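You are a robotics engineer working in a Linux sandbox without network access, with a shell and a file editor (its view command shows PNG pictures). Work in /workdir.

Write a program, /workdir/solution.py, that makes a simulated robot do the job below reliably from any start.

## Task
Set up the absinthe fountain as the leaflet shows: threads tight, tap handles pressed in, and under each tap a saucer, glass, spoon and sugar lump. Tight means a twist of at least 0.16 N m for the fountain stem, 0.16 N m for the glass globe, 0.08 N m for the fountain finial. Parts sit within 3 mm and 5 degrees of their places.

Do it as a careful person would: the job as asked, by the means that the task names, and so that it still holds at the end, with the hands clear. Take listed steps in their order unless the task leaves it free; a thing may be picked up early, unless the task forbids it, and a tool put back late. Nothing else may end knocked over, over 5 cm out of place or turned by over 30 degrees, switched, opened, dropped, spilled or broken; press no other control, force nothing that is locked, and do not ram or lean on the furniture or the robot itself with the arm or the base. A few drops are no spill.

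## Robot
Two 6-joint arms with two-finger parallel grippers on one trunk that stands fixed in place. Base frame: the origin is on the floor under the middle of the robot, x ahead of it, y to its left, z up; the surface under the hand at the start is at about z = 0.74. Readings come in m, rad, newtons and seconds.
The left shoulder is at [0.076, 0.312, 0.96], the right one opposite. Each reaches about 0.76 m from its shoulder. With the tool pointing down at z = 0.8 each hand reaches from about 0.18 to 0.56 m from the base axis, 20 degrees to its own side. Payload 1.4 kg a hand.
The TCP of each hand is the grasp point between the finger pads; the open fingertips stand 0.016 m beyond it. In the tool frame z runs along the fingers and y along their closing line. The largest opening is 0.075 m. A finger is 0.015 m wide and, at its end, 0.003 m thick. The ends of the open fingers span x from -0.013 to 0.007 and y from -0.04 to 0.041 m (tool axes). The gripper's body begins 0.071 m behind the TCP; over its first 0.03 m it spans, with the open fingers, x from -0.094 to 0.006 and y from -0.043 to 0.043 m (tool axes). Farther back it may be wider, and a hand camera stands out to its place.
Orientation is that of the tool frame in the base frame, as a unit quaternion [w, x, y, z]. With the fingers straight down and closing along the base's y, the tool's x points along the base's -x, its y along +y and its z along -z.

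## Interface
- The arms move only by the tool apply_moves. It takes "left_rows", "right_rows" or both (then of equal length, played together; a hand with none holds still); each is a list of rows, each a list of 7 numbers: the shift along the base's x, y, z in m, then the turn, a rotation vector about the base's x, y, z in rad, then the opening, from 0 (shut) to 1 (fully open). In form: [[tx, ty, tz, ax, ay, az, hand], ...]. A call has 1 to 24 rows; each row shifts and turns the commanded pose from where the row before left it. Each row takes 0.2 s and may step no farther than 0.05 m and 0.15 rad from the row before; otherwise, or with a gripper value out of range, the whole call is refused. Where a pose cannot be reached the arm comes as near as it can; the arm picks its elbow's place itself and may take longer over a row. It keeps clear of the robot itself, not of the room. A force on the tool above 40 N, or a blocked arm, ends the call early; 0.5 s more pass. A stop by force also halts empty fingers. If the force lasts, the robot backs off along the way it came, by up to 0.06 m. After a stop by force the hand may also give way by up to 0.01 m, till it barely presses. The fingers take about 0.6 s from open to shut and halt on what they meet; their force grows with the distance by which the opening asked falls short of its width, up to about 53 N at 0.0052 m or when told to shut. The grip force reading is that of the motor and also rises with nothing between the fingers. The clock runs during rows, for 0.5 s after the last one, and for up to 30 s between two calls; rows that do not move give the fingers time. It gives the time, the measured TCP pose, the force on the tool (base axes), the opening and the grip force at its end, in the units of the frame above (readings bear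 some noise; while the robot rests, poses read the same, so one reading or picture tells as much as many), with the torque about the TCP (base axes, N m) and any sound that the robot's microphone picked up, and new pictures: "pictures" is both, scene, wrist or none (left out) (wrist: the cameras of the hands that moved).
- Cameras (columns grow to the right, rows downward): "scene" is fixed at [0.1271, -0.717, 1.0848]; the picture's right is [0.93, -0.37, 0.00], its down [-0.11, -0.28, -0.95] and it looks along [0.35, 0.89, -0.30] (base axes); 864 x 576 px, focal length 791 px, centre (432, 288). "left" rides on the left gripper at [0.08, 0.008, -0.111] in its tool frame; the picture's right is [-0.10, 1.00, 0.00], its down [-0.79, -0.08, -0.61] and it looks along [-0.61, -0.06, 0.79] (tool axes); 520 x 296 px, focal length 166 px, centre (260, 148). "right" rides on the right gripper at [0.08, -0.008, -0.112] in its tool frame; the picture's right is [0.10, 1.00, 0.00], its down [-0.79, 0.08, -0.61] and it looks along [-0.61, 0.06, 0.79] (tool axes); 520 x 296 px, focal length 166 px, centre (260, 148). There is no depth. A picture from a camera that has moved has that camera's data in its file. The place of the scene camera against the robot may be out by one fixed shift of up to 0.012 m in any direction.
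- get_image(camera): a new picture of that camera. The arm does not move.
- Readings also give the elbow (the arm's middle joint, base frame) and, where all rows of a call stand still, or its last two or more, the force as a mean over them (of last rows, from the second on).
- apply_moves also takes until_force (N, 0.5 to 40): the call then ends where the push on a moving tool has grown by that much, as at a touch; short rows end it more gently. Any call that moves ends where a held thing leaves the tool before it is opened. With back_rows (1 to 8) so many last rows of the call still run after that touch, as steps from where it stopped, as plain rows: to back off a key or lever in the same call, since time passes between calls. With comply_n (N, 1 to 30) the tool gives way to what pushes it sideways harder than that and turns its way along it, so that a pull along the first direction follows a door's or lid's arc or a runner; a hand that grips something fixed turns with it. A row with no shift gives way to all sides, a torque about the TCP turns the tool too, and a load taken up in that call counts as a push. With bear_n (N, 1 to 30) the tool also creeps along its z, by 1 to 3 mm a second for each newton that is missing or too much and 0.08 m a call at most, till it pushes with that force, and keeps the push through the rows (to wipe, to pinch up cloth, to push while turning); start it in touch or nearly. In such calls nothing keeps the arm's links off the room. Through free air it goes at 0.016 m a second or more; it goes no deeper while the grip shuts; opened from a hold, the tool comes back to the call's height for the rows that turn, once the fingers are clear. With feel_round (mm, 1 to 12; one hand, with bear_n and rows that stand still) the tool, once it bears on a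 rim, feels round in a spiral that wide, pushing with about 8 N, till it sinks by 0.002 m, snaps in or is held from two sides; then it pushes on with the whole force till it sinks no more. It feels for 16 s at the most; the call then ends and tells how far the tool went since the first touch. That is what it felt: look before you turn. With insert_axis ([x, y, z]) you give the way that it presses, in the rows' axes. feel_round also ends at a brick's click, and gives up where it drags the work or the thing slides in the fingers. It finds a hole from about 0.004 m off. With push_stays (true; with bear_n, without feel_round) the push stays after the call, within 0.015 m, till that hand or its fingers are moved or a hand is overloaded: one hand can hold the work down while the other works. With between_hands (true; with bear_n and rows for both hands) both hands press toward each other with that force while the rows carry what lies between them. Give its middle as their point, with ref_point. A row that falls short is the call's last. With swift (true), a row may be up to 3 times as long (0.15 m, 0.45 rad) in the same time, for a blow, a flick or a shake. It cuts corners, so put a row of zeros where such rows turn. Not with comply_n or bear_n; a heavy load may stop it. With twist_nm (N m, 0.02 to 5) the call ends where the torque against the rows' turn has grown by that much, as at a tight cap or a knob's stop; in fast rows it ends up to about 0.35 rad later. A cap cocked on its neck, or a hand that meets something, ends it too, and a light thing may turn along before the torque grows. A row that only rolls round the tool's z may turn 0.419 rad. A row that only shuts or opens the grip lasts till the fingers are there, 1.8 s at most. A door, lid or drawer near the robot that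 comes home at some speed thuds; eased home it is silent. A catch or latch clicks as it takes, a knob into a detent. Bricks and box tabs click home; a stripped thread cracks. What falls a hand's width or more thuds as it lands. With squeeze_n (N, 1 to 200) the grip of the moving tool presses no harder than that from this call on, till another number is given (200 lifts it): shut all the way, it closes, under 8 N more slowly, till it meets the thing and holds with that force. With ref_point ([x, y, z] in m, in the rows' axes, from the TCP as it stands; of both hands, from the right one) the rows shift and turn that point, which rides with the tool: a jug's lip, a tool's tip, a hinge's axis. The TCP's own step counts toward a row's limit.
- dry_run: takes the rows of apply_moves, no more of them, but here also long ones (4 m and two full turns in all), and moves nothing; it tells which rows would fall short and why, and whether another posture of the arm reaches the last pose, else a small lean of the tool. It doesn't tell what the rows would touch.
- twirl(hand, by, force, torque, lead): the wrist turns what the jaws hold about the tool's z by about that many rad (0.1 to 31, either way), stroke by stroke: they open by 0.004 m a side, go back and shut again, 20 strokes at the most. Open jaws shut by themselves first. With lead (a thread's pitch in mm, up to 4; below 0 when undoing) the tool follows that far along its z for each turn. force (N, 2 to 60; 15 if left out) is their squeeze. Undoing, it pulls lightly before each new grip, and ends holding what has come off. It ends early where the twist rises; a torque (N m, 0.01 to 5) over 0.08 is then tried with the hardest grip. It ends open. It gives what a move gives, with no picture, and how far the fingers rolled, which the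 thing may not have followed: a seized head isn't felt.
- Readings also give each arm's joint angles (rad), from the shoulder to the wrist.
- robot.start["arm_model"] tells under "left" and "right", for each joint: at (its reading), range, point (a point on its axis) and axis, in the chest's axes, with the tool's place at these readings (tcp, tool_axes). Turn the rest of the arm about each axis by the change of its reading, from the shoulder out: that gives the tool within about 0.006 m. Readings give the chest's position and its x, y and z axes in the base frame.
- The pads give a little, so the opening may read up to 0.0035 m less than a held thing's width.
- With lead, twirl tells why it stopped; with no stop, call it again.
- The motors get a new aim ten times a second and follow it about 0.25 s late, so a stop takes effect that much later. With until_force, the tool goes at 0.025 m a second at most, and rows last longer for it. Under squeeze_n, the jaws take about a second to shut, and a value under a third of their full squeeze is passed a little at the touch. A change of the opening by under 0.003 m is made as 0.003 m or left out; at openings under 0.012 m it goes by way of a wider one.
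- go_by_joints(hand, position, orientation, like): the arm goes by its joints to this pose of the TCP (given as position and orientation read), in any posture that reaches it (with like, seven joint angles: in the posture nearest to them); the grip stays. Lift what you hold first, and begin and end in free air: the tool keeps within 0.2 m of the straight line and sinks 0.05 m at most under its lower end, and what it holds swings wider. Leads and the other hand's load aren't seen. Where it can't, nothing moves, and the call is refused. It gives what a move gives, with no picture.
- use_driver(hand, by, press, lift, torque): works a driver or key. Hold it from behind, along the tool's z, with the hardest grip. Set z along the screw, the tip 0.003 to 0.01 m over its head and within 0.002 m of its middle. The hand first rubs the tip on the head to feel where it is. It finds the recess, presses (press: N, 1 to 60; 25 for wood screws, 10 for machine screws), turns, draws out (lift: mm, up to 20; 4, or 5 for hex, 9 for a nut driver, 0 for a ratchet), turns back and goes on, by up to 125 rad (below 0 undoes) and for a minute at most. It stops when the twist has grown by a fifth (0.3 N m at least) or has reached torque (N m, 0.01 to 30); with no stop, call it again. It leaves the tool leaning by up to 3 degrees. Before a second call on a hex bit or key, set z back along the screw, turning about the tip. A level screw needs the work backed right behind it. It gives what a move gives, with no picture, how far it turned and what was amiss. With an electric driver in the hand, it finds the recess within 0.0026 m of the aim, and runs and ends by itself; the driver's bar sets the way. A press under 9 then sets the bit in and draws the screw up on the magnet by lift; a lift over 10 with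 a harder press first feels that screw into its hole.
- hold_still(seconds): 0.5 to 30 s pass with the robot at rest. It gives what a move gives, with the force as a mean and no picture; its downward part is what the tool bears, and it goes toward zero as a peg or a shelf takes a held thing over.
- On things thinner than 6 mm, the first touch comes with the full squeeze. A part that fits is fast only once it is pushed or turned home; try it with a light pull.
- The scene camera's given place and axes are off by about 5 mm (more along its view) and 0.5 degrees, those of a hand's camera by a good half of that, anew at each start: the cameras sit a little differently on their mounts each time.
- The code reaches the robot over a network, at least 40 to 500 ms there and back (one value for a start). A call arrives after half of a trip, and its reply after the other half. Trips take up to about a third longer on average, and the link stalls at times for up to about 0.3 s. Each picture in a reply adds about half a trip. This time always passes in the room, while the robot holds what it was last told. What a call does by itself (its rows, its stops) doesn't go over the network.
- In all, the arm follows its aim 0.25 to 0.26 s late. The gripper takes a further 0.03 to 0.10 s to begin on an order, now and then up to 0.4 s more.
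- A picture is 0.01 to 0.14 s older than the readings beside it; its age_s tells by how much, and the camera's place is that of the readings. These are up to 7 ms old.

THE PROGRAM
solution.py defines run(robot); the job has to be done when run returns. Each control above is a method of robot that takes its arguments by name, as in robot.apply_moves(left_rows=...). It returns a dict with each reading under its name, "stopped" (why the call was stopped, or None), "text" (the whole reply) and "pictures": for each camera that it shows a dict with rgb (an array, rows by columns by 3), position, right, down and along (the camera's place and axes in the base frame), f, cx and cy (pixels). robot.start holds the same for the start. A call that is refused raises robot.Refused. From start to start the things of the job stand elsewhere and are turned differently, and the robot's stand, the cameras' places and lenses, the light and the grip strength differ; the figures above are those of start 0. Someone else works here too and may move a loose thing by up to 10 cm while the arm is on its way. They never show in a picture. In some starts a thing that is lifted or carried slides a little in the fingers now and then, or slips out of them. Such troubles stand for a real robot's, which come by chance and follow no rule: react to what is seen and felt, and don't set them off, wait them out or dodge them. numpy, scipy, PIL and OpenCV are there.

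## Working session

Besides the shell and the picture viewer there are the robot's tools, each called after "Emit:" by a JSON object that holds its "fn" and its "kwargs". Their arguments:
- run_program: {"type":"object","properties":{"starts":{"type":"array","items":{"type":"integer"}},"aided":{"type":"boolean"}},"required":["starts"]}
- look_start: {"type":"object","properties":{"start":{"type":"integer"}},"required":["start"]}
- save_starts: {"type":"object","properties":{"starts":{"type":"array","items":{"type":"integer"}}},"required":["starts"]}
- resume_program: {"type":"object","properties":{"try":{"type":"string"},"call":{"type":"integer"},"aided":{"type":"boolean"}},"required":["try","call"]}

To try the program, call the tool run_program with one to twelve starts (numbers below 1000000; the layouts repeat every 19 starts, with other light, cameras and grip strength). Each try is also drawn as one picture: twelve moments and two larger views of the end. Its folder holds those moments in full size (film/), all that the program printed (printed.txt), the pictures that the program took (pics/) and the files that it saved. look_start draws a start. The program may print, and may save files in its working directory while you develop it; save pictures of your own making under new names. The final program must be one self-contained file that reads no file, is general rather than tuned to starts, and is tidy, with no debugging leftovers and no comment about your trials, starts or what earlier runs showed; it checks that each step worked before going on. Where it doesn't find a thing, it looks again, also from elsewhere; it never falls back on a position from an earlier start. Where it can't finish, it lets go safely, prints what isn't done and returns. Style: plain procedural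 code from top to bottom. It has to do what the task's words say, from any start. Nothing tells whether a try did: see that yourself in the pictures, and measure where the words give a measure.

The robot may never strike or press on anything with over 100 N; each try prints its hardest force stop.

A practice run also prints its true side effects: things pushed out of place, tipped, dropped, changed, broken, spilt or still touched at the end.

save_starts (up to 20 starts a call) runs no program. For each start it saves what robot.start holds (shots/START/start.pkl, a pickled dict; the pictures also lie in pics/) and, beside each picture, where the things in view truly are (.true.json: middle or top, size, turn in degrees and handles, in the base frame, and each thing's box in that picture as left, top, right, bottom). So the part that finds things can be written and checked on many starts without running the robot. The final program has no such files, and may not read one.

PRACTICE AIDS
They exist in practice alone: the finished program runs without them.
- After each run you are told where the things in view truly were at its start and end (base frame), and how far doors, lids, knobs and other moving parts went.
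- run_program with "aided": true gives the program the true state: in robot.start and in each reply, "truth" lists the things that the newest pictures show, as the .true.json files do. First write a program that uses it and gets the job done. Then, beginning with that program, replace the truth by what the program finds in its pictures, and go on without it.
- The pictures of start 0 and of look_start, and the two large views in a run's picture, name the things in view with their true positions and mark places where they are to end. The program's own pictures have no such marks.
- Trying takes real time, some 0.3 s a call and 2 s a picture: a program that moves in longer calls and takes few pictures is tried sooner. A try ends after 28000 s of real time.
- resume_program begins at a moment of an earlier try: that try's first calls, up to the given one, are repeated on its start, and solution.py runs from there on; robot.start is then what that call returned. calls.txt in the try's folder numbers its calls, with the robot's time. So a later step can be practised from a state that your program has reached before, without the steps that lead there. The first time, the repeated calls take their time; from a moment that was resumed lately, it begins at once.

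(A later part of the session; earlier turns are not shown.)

View /workdir/t/a.png

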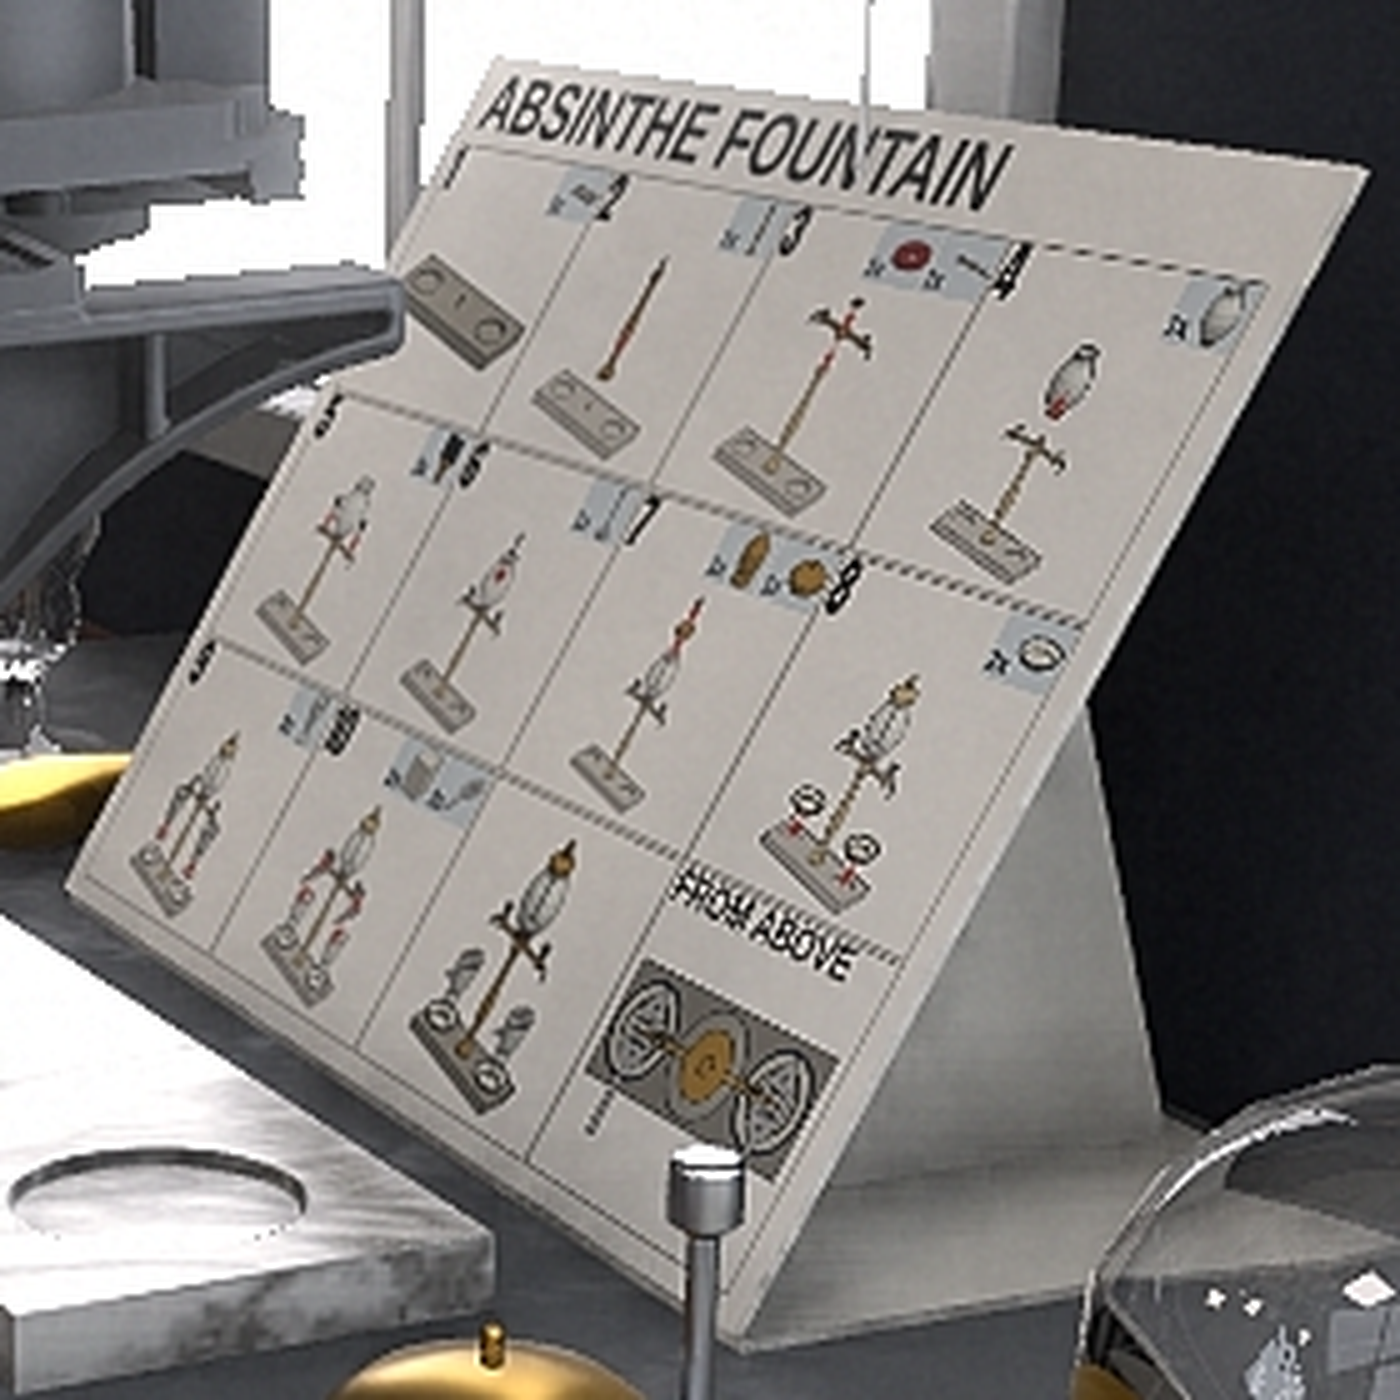

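View /workdir/t/m0.png

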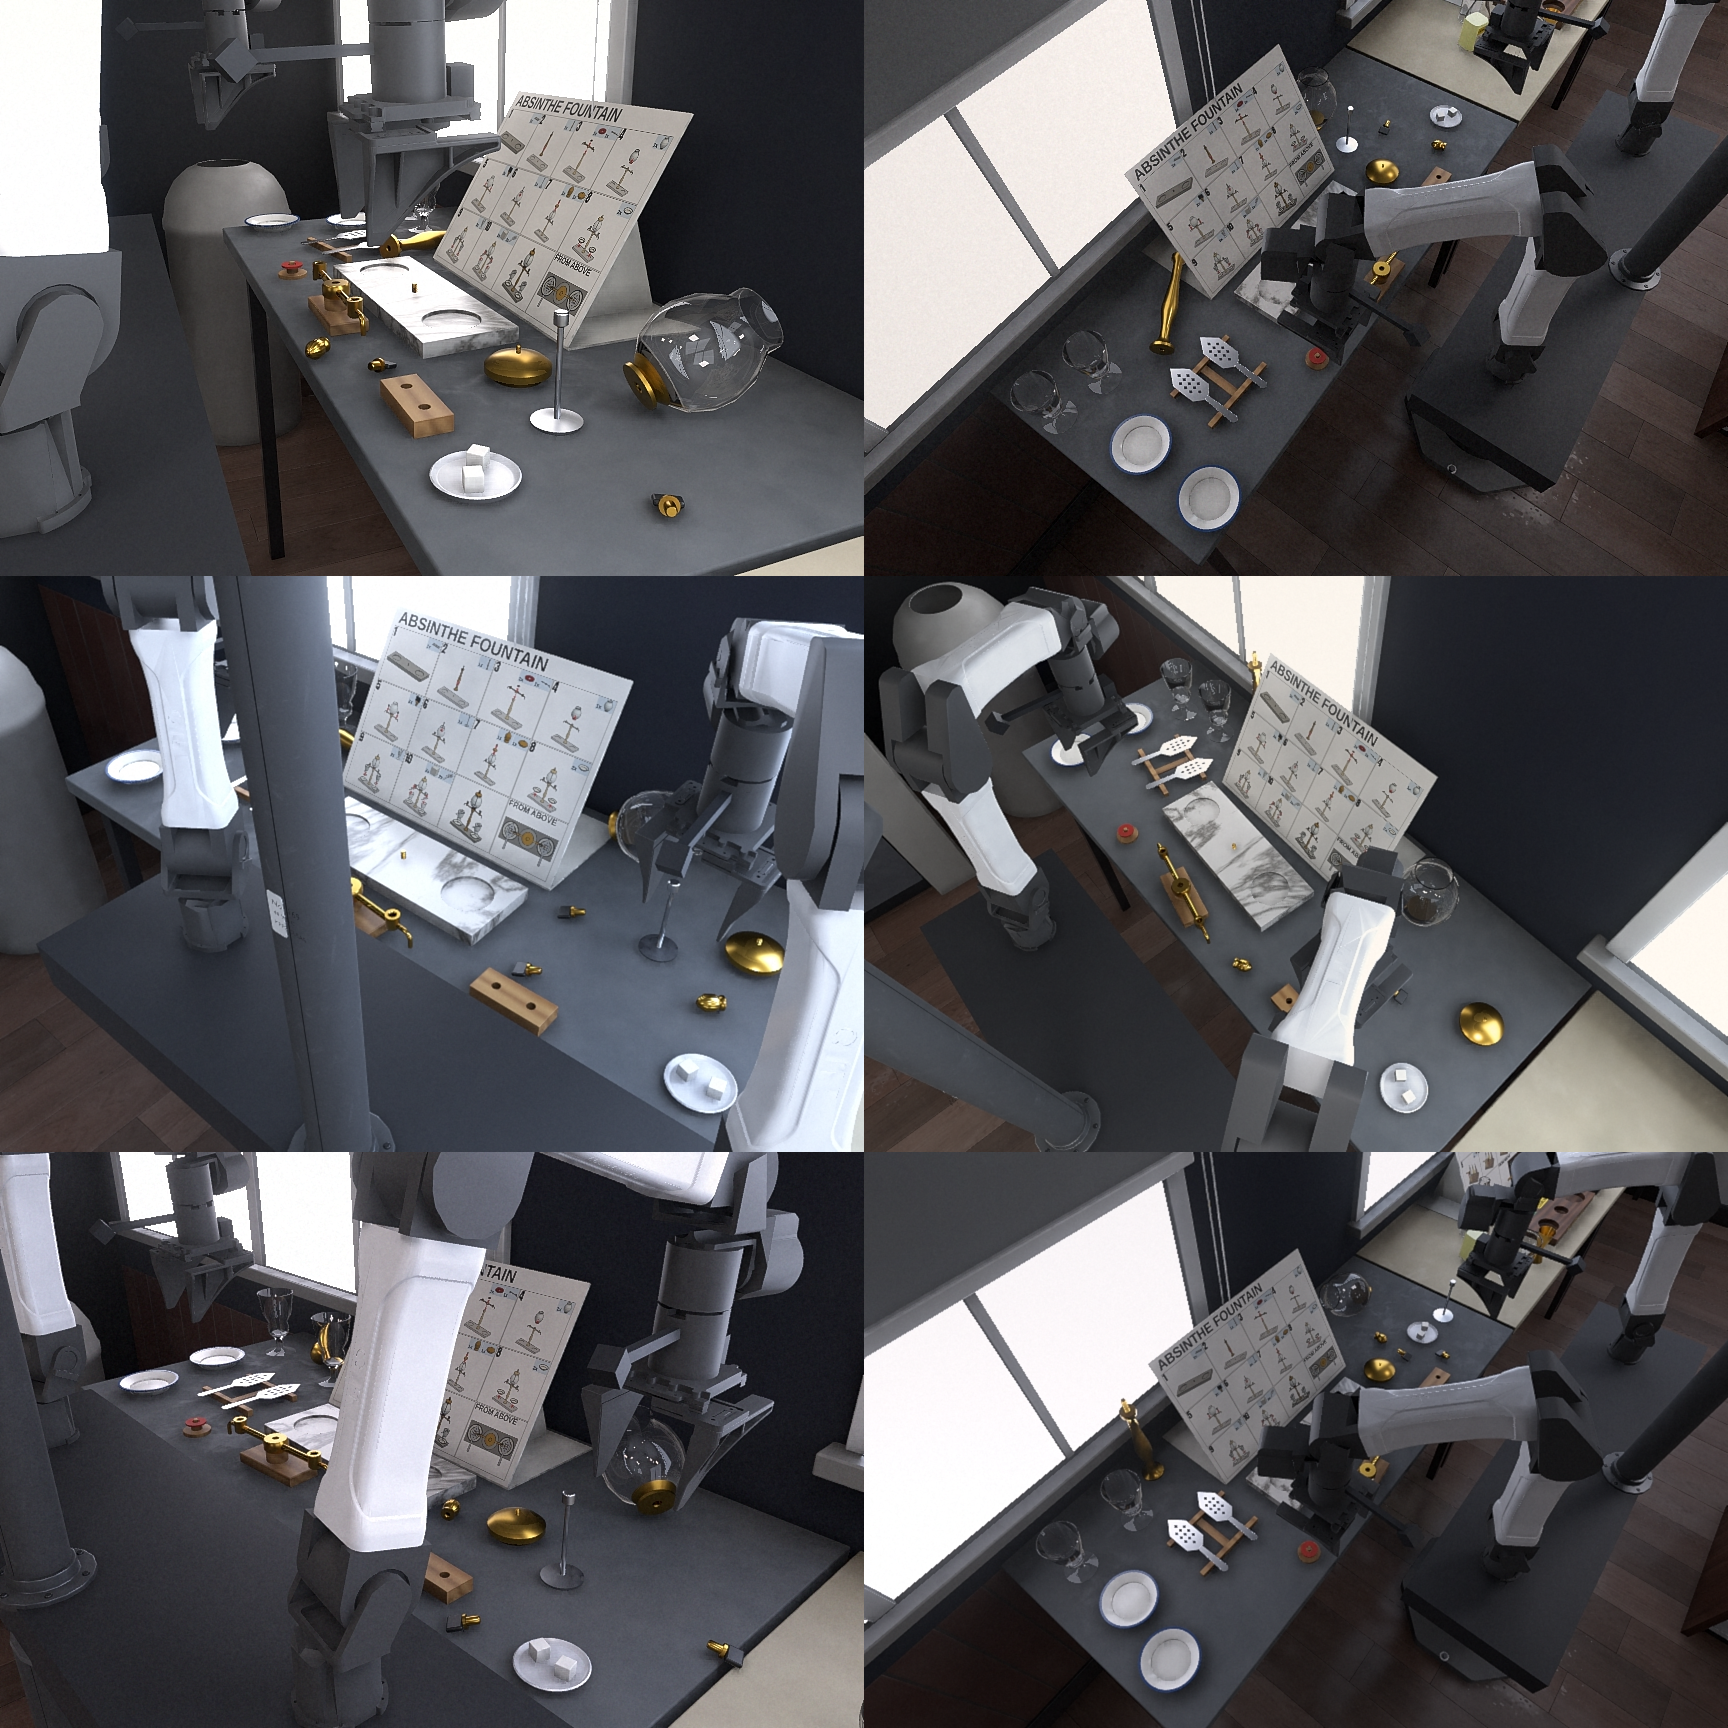

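```bash
cd /workdir; cat > t/tr.py <<'E'
import json,glob,pickle,collections
T=collections.defaultdict(list)
for i in range(19):
    seen=set()
    for c in ['scene','left','right']:
        for t in json.load(open(f'shots/{i}/pics/000_{c}.true.json'))['things']:
            k=(t['name'],tuple(t['centre']))
            if k in seen: continue
            seen.add(k); T[t['name']].append((i,t))
for n,l in T.items():
    print(n,len(l),l[0][1]['size'], {k for _,t in l for k in t})
    print('  '+' | '.join(f"{i}: {t['centre'][0]:.3f},{t['centre'][1]:.3f},{t['centre'][2]:.3f} y{t['yaw']:.0f}"+(f" t{t['tilt']}" if t['tilt'] else '') for i,t in l))
for i in range(19):
    s=pickle.load(open(f'shots/{i}/start.pkl','rb'))
    print(i,s['left_position'],s['right_position'],s['chest position'],s['pictures']['scene']['position'],s['pictures']['scene']['f'],s['pictures']['left']['f'],s['pictures']['right']['f'],s['pictures']['left']['rgb'].shape)
E
python3 t/tr.py
```

```text
marble plinth 19 [0.35, 0.125, 0.033] {'size', 'tilt', 'box', 'yaw', 'name', 'centre', 'foot_top_z'}
  0: 0.481,0.239,0.756 y-88 | 1: 0.492,0.233,0.756 y-90 | 2: 0.384,0.313,0.756 y89 | 3: 0.444,0.275,0.756 y-93 | 4: 0.450,0.180,0.756 y-90 | 5: 0.481,0.224,0.756 y-90 | 6: 0.428,0.261,0.756 y-89 | 7: 0.377,0.149,0.756 y-89 | 8: 0.433,0.307,0.756 y-93 | 9: 0.428,0.284,0.756 y89 | 10: 0.444,0.271,0.756 y-93 | 11: 0.490,0.243,0.756 y-93 | 12: 0.443,0.315,0.756 y-95 | 13: 0.388,0.259,0.756 y-88 | 14: 0.389,0.193,0.756 y-88 | 15: 0.437,0.319,0.756 y-94 | 16: 0.493,0.252,0.756 y-92 | 17: 0.445,0.243,0.756 y-94 | 18: 0.393,0.266,0.756 y-84
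tap bar 19 [0.242, 0.036, 0.034] {'size', 'tilt', 'box', 'yaw', 'name', 'centre', 'foot_top_z'}
  0: 0.370,0.230,0.777 y-90 | 1: 0.341,0.214,0.777 y-90 | 2: 0.265,0.303,0.777 y-96 | 3: 0.307,0.257,0.777 y-102 | 4: 0.341,0.241,0.777 y-85 | 5: 0.351,0.246,0.777 y-85 | 6: 0.320,0.272,0.777 y-88 | 7: 0.269,0.203,0.777 y-88 | 8: 0.317,0.251,0.777 y-91 | 9: 0.320,0.230,0.777 y-90 | 10: 0.304,0.215,0.777 y-81 | 11: 0.362,0.273,0.777 y-89 | 12: 0.307,0.236,0.777 y-85 | 13: 0.262,0.285,0.777 y-97 | 14: 0.268,0.233,0.777 y-82 | 15: 0.299,0.215,0.777 y-92 | 16: 0.344,0.215,0.777 y-87 | 17: 0.312,0.284,0.777 y-90 | 18: 0.262,0.212,0.777 y-92
rubber washer 19 [0.032, 0.032, 0.003] {'size', 'tilt', 'box', 'yaw', 'name', 'centre', 'foot_top_z'}
  0: 0.358,0.446,0.757 y-112 | 1: 0.346,0.426,0.757 y-81 | 2: 0.270,0.568,0.757 y-106 | 3: 0.306,0.457,0.757 y-79 | 4: 0.315,0.440,0.757 y-53 | 5: 0.350,0.442,0.757 y-110 | 6: 0.312,0.476,0.757 y-101 | 7: 0.281,0.442,0.757 y-88 | 8: 0.308,0.455,0.757 y-95 | 9: 0.320,0.455,0.757 y-90 | 10: 0.306,0.407,0.757 y-93 | 11: 0.367,0.460,0.757 y-84 | 12: 0.316,0.542,0.757 y-76 | 13: 0.281,0.514,0.757 y-80 | 14: 0.260,0.420,0.757 y-92 | 15: 0.303,0.428,0.757 y-66 | 16: 0.361,0.429,0.757 y-119 | 17: 0.324,0.477,0.757 y-92 | 18: 0.250,0.408,0.757 y-97
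ice guard 19 [0.05, 0.05, 0.113] {'size', 'tilt', 'box', 'yaw', 'name', 'centre', 'foot_top_z'}
  0: 0.486,-0.133,0.796 y-138 | 1: 0.595,-0.063,0.796 y95 | 2: 0.469,-0.048,0.796 y-29 | 3: 0.455,-0.071,0.796 y166 | 4: 0.432,-0.213,0.796 y78 | 5: 0.468,-0.293,0.796 y174 | 6: 0.485,-0.050,0.796 y23 | 7: 0.379,-0.206,0.796 y140 | 8: 0.601,-0.223,0.796 y-130 | 9: 0.575,-0.257,0.796 y-54 | 10: 0.579,-0.040,0.796 y-151 | 11: 0.535,-0.237,0.796 y-62 | 12: 0.477,0.018,0.796 y-60 | 13: 0.575,-0.282,0.796 y-77 | 14: 0.458,-0.213,0.796 y141 | 15: 0.636,-0.226,0.796 y-113 | 16: 0.576,-0.240,0.796 y158 | 17: 0.535,-0.251,0.796 y71 | 18: 0.437,-0.261,0.796 y-172
fountain lid 19 [0.073, 0.073, 0.037] {'size', 'tilt', 'box', 'yaw', 'name', 'centre', 'foot_top_z'}
  0: 0.501,-0.024,0.758 y-90 | 1: 0.482,-0.031,0.758 y-32 | 2: 0.529,-0.150,0.758 y-60 | 3: 0.538,-0.276,0.758 y-125 | 4: 0.464,-0.113,0.758 y-109 | 5: 0.493,-0.024,0.758 y-107 | 6: 0.489,-0.145,0.758 y-9 | 7: 0.403,-0.087,0.758 y-84 | 8: 0.418,-0.005,0.758 y-23 | 9: 0.470,-0.016,0.758 y-130 | 10: 0.531,-0.264,0.758 y89 | 11: 0.514,-0.111,0.758 y-9 | 12: 0.529,-0.241,0.758 y3 | 13: 0.349,0.025,0.758 y175 | 14: 0.390,-0.053,0.758 y-151 | 15: 0.489,-0.096,0.758 y95 | 16: 0.490,-0.088,0.758 y104 | 17: 0.457,-0.018,0.758 y-170 | 18: 0.360,-0.027,0.758 y148
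bistro saucer 38 [0.104, 0.101, 0.02] {'size', 'tilt', 'box', 'yaw', 'name', 'centre', 'foot_top_z'}
  0: 0.390,0.774,0.750 y50 | 0: 0.534,0.718,0.750 y-86 | 1: 0.348,0.733,0.750 y97 | 1: 0.499,0.732,0.750 y138 | 2: 0.290,0.831,0.750 y-85 | 2: 0.481,0.818,0.750 y-101 | 3: 0.341,0.729,0.750 y118 | 3: 0.490,0.728,0.750 y-174 | 4: 0.341,0.671,0.750 y-97 | 4: 0.498,0.706,0.750 y-65 | 5: 0.417,0.741,0.750 y-84 | 5: 0.547,0.713,0.750 y-97 | 6: 0.302,0.702,0.750 y97 | 6: 0.490,0.738,0.750 y-104 | 7: 0.298,0.659,0.750 y92 | 7: 0.444,0.690,0.750 y-81 | 8: 0.339,0.783,0.750 y-159 | 8: 0.479,0.772,0.750 y-89 | 9: 0.326,0.730,0.750 y49 | 9: 0.485,0.720,0.750 y-90 | 10: 0.289,0.728,0.750 y-149 | 10: 0.460,0.710,0.750 y-80 | 11: 0.392,0.762,0.750 y-178 | 11: 0.547,0.727,0.750 y-100 | 12: 0.328,0.778,0.750 y-99 | 12: 0.458,0.781,0.750 y-93 | 13: 0.298,0.745,0.750 y-8 | 13: 0.445,0.726,0.750 y-82 | 14: 0.324,0.696,0.750 y-27 | 14: 0.483,0.679,0.750 y-168 | 15: 0.363,0.786,0.750 y-97 | 15: 0.485,0.770,0.750 y-90 | 16: 0.381,0.714,0.750 y165 | 16: 0.534,0.732,0.750 y-82 | 17: 0.301,0.714,0.750 y-42 | 17: 0.471,0.722,0.750 y149 | 18: 0.280,0.750,0.750 y-30 | 18: 0.432,0.744,0.750 y-93
absinthe glass 38 [0.07, 0.068, 0.125] {'size', 'tilt', 'box', 'yaw', 'name', 'centre', 'foot_top_z'}
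  0: 0.652,0.642,0.802 y125 | 0: 0.668,0.755,0.802 y88 | 1: 0.642,0.680,0.802 y104 | 1: 0.655,0.778,0.802 y-13 | 2: 0.614,0.667,0.802 y5 | 2: 0.602,0.807,0.802 y-65 | 3: 0.629,0.566,0.802 y93 | 3: 0.608,0.681,0.802 y0 | 4: 0.608,0.469,0.802 y-120 | 4: 0.628,0.684,0.802 y86 | 5: 0.665,0.591,0.802 y6 | 5: 0.670,0.727,0.802 y0 | 6: 0.590,0.603,0.802 y105 | 6: 0.643,0.713,0.802 y162 | 7: 0.596,0.569,0.802 y-106 | 7: 0.584,0.676,0.802 y-91 | 8: 0.586,0.697,0.802 y-91 | 8: 0.617,0.788,0.802 y-1 | 9: 0.612,0.529,0.802 y-97 | 9: 0.619,0.685,0.802 y-90 | 10: 0.618,0.584,0.802 y-95 | 10: 0.638,0.707,0.802 y4 | 11: 0.699,0.625,0.802 y16 | 11: 0.683,0.747,0.802 y125 | 12: 0.623,0.646,0.802 y-74 | 12: 0.601,0.778,0.802 y-36 | 13: 0.566,0.553,0.802 y-144 | 13: 0.575,0.779,0.802 y95 | 14: 0.570,0.556,0.802 y-121 | 14: 0.612,0.705,0.802 y-55 | 15: 0.639,0.630,0.802 y-154 | 15: 0.592,0.776,0.802 y-81 | 16: 0.666,0.583,0.802 y88 | 16: 0.671,0.700,0.802 y38 | 17: 0.603,0.619,0.802 y-107 | 17: 0.626,0.729,0.802 y159 | 18: 0.542,0.624,0.802 y-84 | 18: 0.579,0.720,0.802 y100
absinthe spoon 38 [0.16, 0.042, 0.002] {'size', 'tilt', 'box', 'yaw', 'name', 'centre', 'foot_top_z'}
  0: 0.481,0.603,0.753 y-168 | 0: 0.498,0.525,0.753 y-168 | 1: 0.471,0.603,0.753 y177 | 1: 0.468,0.523,0.753 y177 | 2: 0.405,0.665,0.753 y-178 | 2: 0.408,0.585,0.753 y-178 | 3: 0.494,0.593,0.753 y169 | 3: 0.479,0.514,0.753 y169 | 4: 0.455,0.553,0.753 y-178 | 4: 0.458,0.473,0.753 y-178 | 5: 0.526,0.564,0.753 y178 | 5: 0.523,0.484,0.753 y178 | 6: 0.447,0.585,0.753 y178 | 6: 0.444,0.505,0.753 y178 | 7: 0.411,0.517,0.753 y179 | 7: 0.409,0.437,0.753 y179 | 8: 0.439,0.642,0.753 y-178 | 8: 0.441,0.562,0.753 y-178 | 9: 0.443,0.600,0.753 y-180 | 9: 0.443,0.520,0.753 y-180 | 10: 0.437,0.597,0.753 y178 | 10: 0.434,0.517,0.753 y178 |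 11: 0.481,0.589,0.753 y-173 | 11: 0.490,0.510,0.753 y-173 | 12: 0.445,0.644,0.753 y-160 | 12: 0.473,0.569,0.753 y-160 | 13: 0.406,0.583,0.753 y178 | 13: 0.403,0.504,0.753 y178 | 14: 0.383,0.534,0.753 y-176 | 14: 0.388,0.454,0.753 y-176 | 15: 0.422,0.649,0.753 y-167 | 15: 0.441,0.571,0.753 y-167 | 16: 0.508,0.591,0.753 y-168 | 16: 0.526,0.513,0.753 y-168 | 17: 0.455,0.587,0.753 y-177 | 17: 0.459,0.507,0.753 y-177 | 18: 0.388,0.611,0.753 y-177 | 18: 0.392,0.531,0.753 y-177
sugar lump 38 [0.016, 0.016, 0.016] {'size', 'tilt', 'box', 'yaw', 'name', 'centre', 'foot_top_z'}
  0: 0.381,-0.181,0.752 y-136 | 0: 0.363,-0.210,0.752 y-106 | 1: 0.459,-0.260,0.752 y-135 | 1: 0.442,-0.290,0.752 y-105 | 2: 0.307,-0.164,0.752 y-109 | 2: 0.305,-0.198,0.752 y-79 | 3: 0.374,-0.245,0.752 y-130 | 3: 0.359,-0.276,0.752 y-100 | 4: 0.307,-0.285,0.752 y-108 | 4: 0.305,-0.319,0.752 y-78 | 5: 0.474,-0.186,0.752 y-92 | 5: 0.482,-0.219,0.752 y-62 | 6: 0.323,-0.240,0.752 y-80 | 6: 0.338,-0.270,0.752 y-50 | 7: 0.272,-0.257,0.752 y-116 | 7: 0.266,-0.290,0.752 y-86 | 8: 0.389,-0.139,0.752 y-77 | 8: 0.405,-0.169,0.752 y-47 | 9: 0.330,-0.223,0.752 y-105 | 9: 0.330,-0.257,0.752 y-75 | 10: 0.335,-0.271,0.752 y-132 | 10: 0.320,-0.301,0.752 y-102 | 11: 0.399,-0.267,0.752 y-111 | 11: 0.395,-0.301,0.752 y-81 | 12: 0.318,-0.150,0.752 y-110 | 12: 0.314,-0.184,0.752 y-80 | 13: 0.275,-0.237,0.752 y-103 | 13: 0.276,-0.271,0.752 y-73 | 14: 0.367,-0.321,0.752 y-81 | 14: 0.381,-0.352,0.752 y-51 | 15: 0.329,-0.117,0.752 y-116 | 15: 0.322,-0.150,0.752 y-86 | 16: 0.368,-0.178,0.752 y-105 | 16: 0.368,-0.212,0.752 y-75 | 17: 0.337,-0.202,0.752 y-98 | 17: 0.341,-0.236,0.752 y-68 | 18: 0.326,-0.159,0.752 y-96 | 18: 0.331,-0.193,0.752 y-66
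fountain stem 19 [0.046, 0.046, 0.24] {'size', 'tilt', 'box', 'yaw', 'name', 'centre', 'foot_top_z'}
  0: 0.629,0.508,0.759 y24 t92 | 1: 0.649,0.481,0.760 y-57 t91 | 2: 0.571,0.590,0.760 y-96 t91 | 3: 0.685,0.487,0.860 y-84 | 4: 0.628,0.450,0.760 y-100 t91 | 5: 0.718,0.498,0.860 y-155 | 6: 0.633,0.492,0.860 y-97 | 7: 0.619,0.447,0.860 y-122 | 8: 0.654,0.538,0.760 y-114 t91 | 9: 0.616,0.773,0.755 y31 t90 | 10: 0.632,0.477,0.760 y-124 t91 | 11: 0.666,0.485,0.760 y-67 t91 | 12: 0.581,0.545,0.760 y-171 t91 | 13: 0.559,0.695,0.759 y27 t92 | 14: 0.592,0.435,0.760 y-130 t91 | 15: 0.667,0.533,0.860 y-90 | 16: 0.663,0.488,0.860 y-76 | 17: 0.683,0.510,0.860 y-147 | 18: 0.602,0.510,0.860 y175
glass globe 19 [0.112, 0.109, 0.14] {'size', 'tilt', 'box', 'yaw', 'name', 'centre', 'foot_top_z'}
  0: 0.631,-0.150,0.797 y84 t66 | 1: 0.700,-0.074,0.810 y-86 | 2: 0.636,0.047,0.797 y-7 t66 | 3: 0.624,-0.062,0.810 y-96 | 4: 0.654,-0.164,0.797 y143 t66 | 5: 0.679,-0.152,0.797 y169 t66 | 6: 0.607,-0.061,0.810 y-87 | 7: 0.525,-0.212,0.797 y170 t66 | 8: 0.633,-0.005,0.810 y-93 | 9: 0.652,-0.073,0.797 y-25 t66 | 10: 0.674,-0.231,0.797 y-157 t66 | 11: 0.668,-0.154,0.797 y123 t66 | 12: 0.599,-0.123,0.797 y170 t66 | 13: 0.502,-0.112,0.797 y62 t66 | 14: 0.615,-0.187,0.797 y145 t66 | 15: 0.666,-0.097,0.797 y-141 t66 | 16: 0.649,-0.074,0.797 y-22 t66 | 17: 0.647,-0.130,0.797 y179 t66 | 18: 0.621,-0.075,0.797 y-80 t66
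fountain finial 19 [0.022, 0.022, 0.033] {'size', 'tilt', 'box', 'yaw', 'name', 'centre', 'foot_top_z'}
  0: 0.313,0.112,0.751 y42 t90 | 1: 0.419,-0.176,0.751 y-164 t90 | 2: 0.415,-0.141,0.751 y-52 t90 | 3: 0.304,0.069,0.751 y120 t90 | 4: 0.435,-0.026,0.751 y-153 t90 | 5: 0.545,-0.116,0.751 y-4 t90 | 6: 0.556,-0.268,0.751 y1 t90 | 7: 0.627,-0.338,0.751 y-2 t90 | 8: 0.529,-0.046,0.751 y-145 t90 | 9: 0.529,-0.117,0.751 y-162 t90 | 10: 0.467,-0.060,0.751 y-74 t90 | 11: 0.361,0.067,0.751 y95 t90 | 12: 0.414,0.020,0.751 y82 t90 | 13: 0.413,-0.250,0.751 y154 t90 | 14: 0.379,-0.258,0.751 y3 t90 | 15: 0.437,0.026,0.751 y75 t90 | 16: 0.750,-0.222,0.751 y62 t90 | 17: 0.491,-0.116,0.751 y14 t90 | 18: 0.481,-0.102,0.751 y-75 t90
0 [0.2546, 0.4709, 0.9855] [0.3036, -0.1377, 0.9596] [0.0002, -0.0003, 0.96] [ 0.1271 -0.717   1.0848] 791.3 165.6 165.6 (296, 520, 3)
1 [0.2735, 0.4511, 0.9579] [0.2866, -0.172, 1.0063] [-0.0, -0.0, 0.9601] [0.1217 0.817  1.7429] 593.8 165.6 165.6 (296, 520, 3)
2 [0.2494, 0.4805, 0.9599] [0.309, -0.1243, 0.9607] [0.0001, -0.0003, 0.9599] [-0.2869 -0.2993  1.4521] 791.3 165.6 165.6 (296, 520, 3)
3 [0.2755, 0.4425, 1.0094] [0.307, -0.1298, 0.9607] [0.0, 0.0001, 0.9599] [ 0.0806 -0.3215  1.7298] 598.6 165.6 165.6 (296, 520, 3)
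4 [0.3027, 0.3963, 0.9603] [0.3419, -0.3521, 0.9596] [0.0, 0.0001, 0.9599] [-0.192  -0.6624  1.2663] 791.3 165.6 165.6 (296, 520, 3)
5 [0.2691, 0.4524, 0.9578] [0.3042, -0.1368, 0.9863] [0.0, 0.0001, 0.9601] [0.1252 0.7865 1.7004] 537.0 165.6 165.6 (296, 520, 3)
6 [0.2789, 0.4352, 0.9568] [0.3526, -0.1779, 0.9592] [-0.0001, 0.0001, 0.96] [-0.0735  0.3953  2.2255] 791.3 165.6 165.6 (296, 520, 3)
7 [0.3005, 0.3996, 0.9576] [0.315, -0.2367, 0.9595] [-0.0, -0.0001, 0.9599] [-0.3162 -0.5782  1.9135] 791.3 165.6 165.6 (296, 520, 3)
8 [0.251, 0.4765, 0.9863] [0.3177, -0.0931, 0.959] [0.0001, 0.0, 0.9601] [-0.2488 -0.6834  2.2217] 791.3 165.6 165.6 (296, 520, 3)
9 [0.2556, 0.4756, 0.9609] [0.2621, -0.0727, 0.9985] [0.0, 0.0, 0.96] [-0.4748 -0.5333  1.7342] 791.3 165.6 165.6 (296, 520, 3)
10 [0.2652, 0.069, 0.9894] [0.3211, -0.2293, 0.9597] [-0.0, 0.0001, 0.9599] [0.006  0.9026 1.659 ] 525.6 165.6 165.6 (296, 520, 3)
11 [0.3203, 0.0912, 0.9597] [0.309, -0.1243, 0.9591] [-0.0001, -0.0, 0.9602] [0.0803 1.1101 1.4518] 637.3 165.6 165.6 (296, 520, 3)
12 [0.263, 0.4612, 0.9595] [0.3727, -0.1904, 0.959] [0.0001, 0.0, 0.96] [-0.2312 -0.8831  2.1657] 791.3 165.6 165.6 (296, 520, 3)
13 [0.2735, 0.4501, 0.9987] [0.3498, -0.1842, 0.9593] [-0.0, 0.0, 0.9601] [ 0.0287 -0.4995  1.6017] 562.4 165.6 165.6 (296, 520, 3)
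14 [0.2724, 0.0287, 0.9607] [0.3343, -0.2102, 0.9596] [-0.0001, 0.0001, 0.9599] [-0.5084  1.2725  2.044 ] 791.3 165.6 165.6 (296, 520, 3)
15 [0.2999, 0.5511, 0.9606] [0.2568, -0.0902, 1.0146] [0.0, -0.0, 0.9601] [-0.622   1.3933  1.8395] 791.3 165.6 165.6 (296, 520, 3)
16 [0.2575, 0.4683, 0.9799] [0.2655, -0.4575, 0.958] [-0.0001, -0.0001, 0.96] [0.0386 0.8021 1.7192] 601.3 165.6 165.6 (296, 520, 3)
17 [0.2801, 0.4422, 0.9586] [0.3321, -0.2111, 0.9595] [0.0001, 0.0002, 0.96] [-0.2865  1.1246  2.3201] 791.3 165.6 165.6 (296, 520, 3)
18 [0.2663, 0.4596, 0.9589] [0.3122, -0.1209, 0.9596] [-0.0, 0.0, 0.96] [-0.4131  1.0285  1.7389] 791.3 165.6 165.6 (296, 520, 3)
```

View /workdir/t/m6.png

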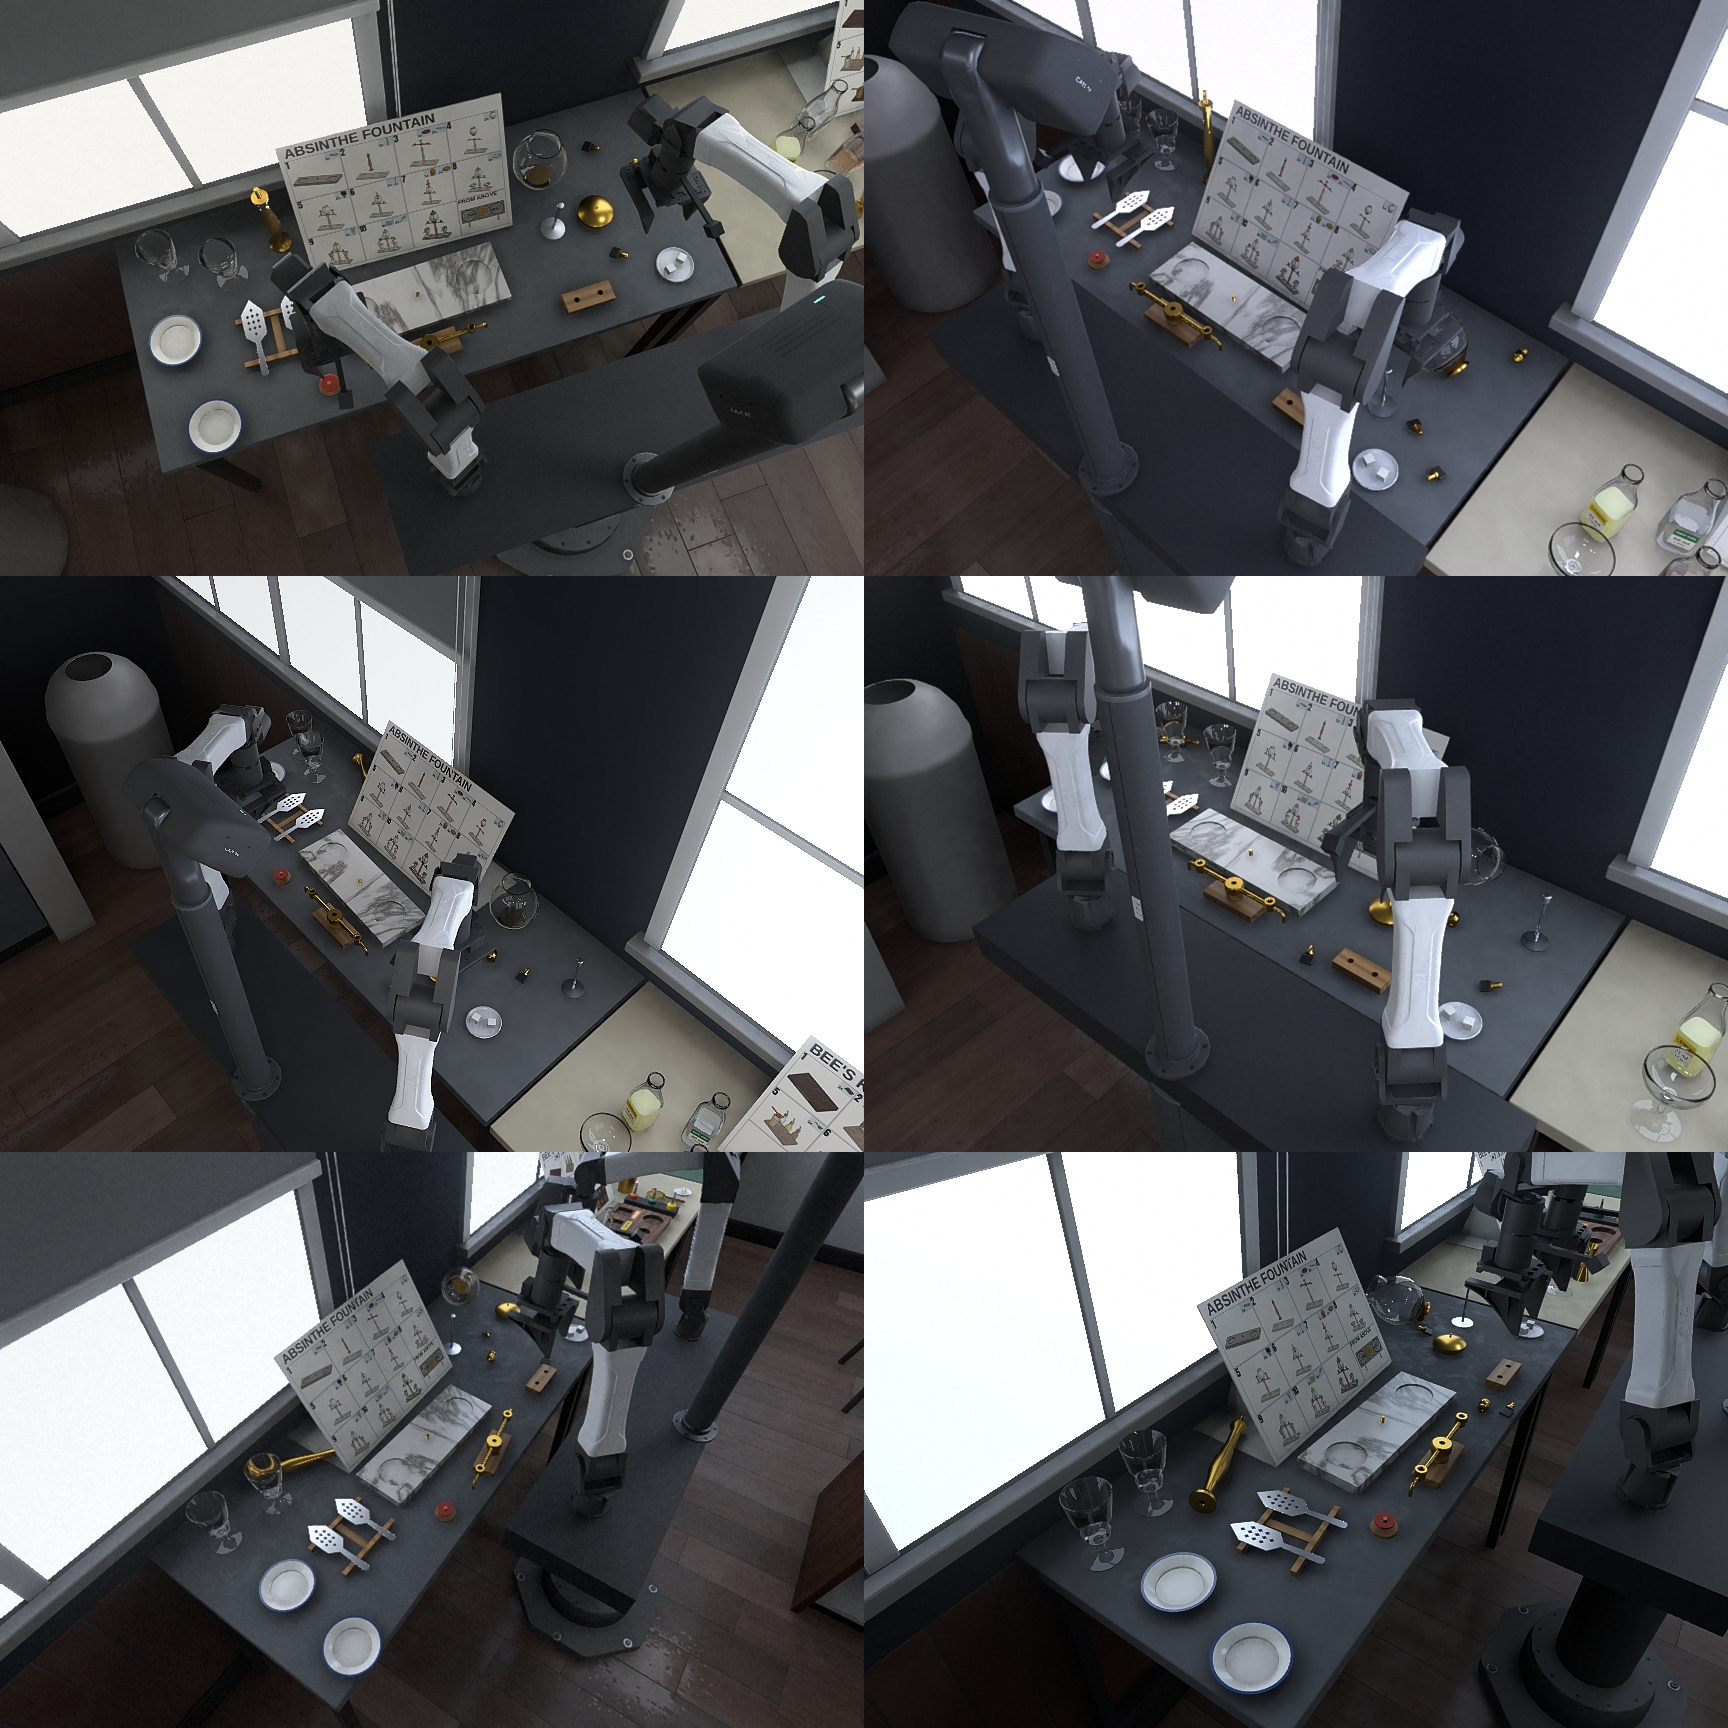

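Emit:
{"fn": "look_start", "kwargs": {"start": 6}}

```text
clock: 0.0
left_position: [0.2789, 0.4352, 0.9568]
left_orientation: [-0.001, 0.0, 1.0, 0.006]
left_force: [0.5, -0.6, 0.7]
left_moment: [0.0, -0.04, -0.02]
left_finger_gap: 0.0749
left_grip_force: 0.1
left_joint angles: [-0.469, 0.089, 0.0, 1.824, 1.223, 1.581, -0.468]
left_elbow: [0.099, 0.32, 1.223]
right_position: [0.3526, -0.1779, 0.9592]
right_orientation: [0.001, 0.0, 1.0, 0.003]
right_force: [-0.5, -0.2, 0.1]
right_moment: [0.01, -0.02, 0.02]
right_finger_gap: 0.0749
right_grip_force: 0.1
right_joint angles: [0.346, 0.328, 0.0, 1.525, 1.285, 1.564, 0.346]
right_elbow: [0.1589, -0.2649, 1.21]
chest position: [-0.0001, 0.0001, 0.96]
chest axes: [[1.0, 0.0, 0.0], [0.0, 1.0, 0.0], [0.0, 0.0, 1.0]]
pictures: runs/002_start6/pics/000_scene.png, runs/002_start6/pics/000_right.png, runs/002_start6/pics/000_left.png
```

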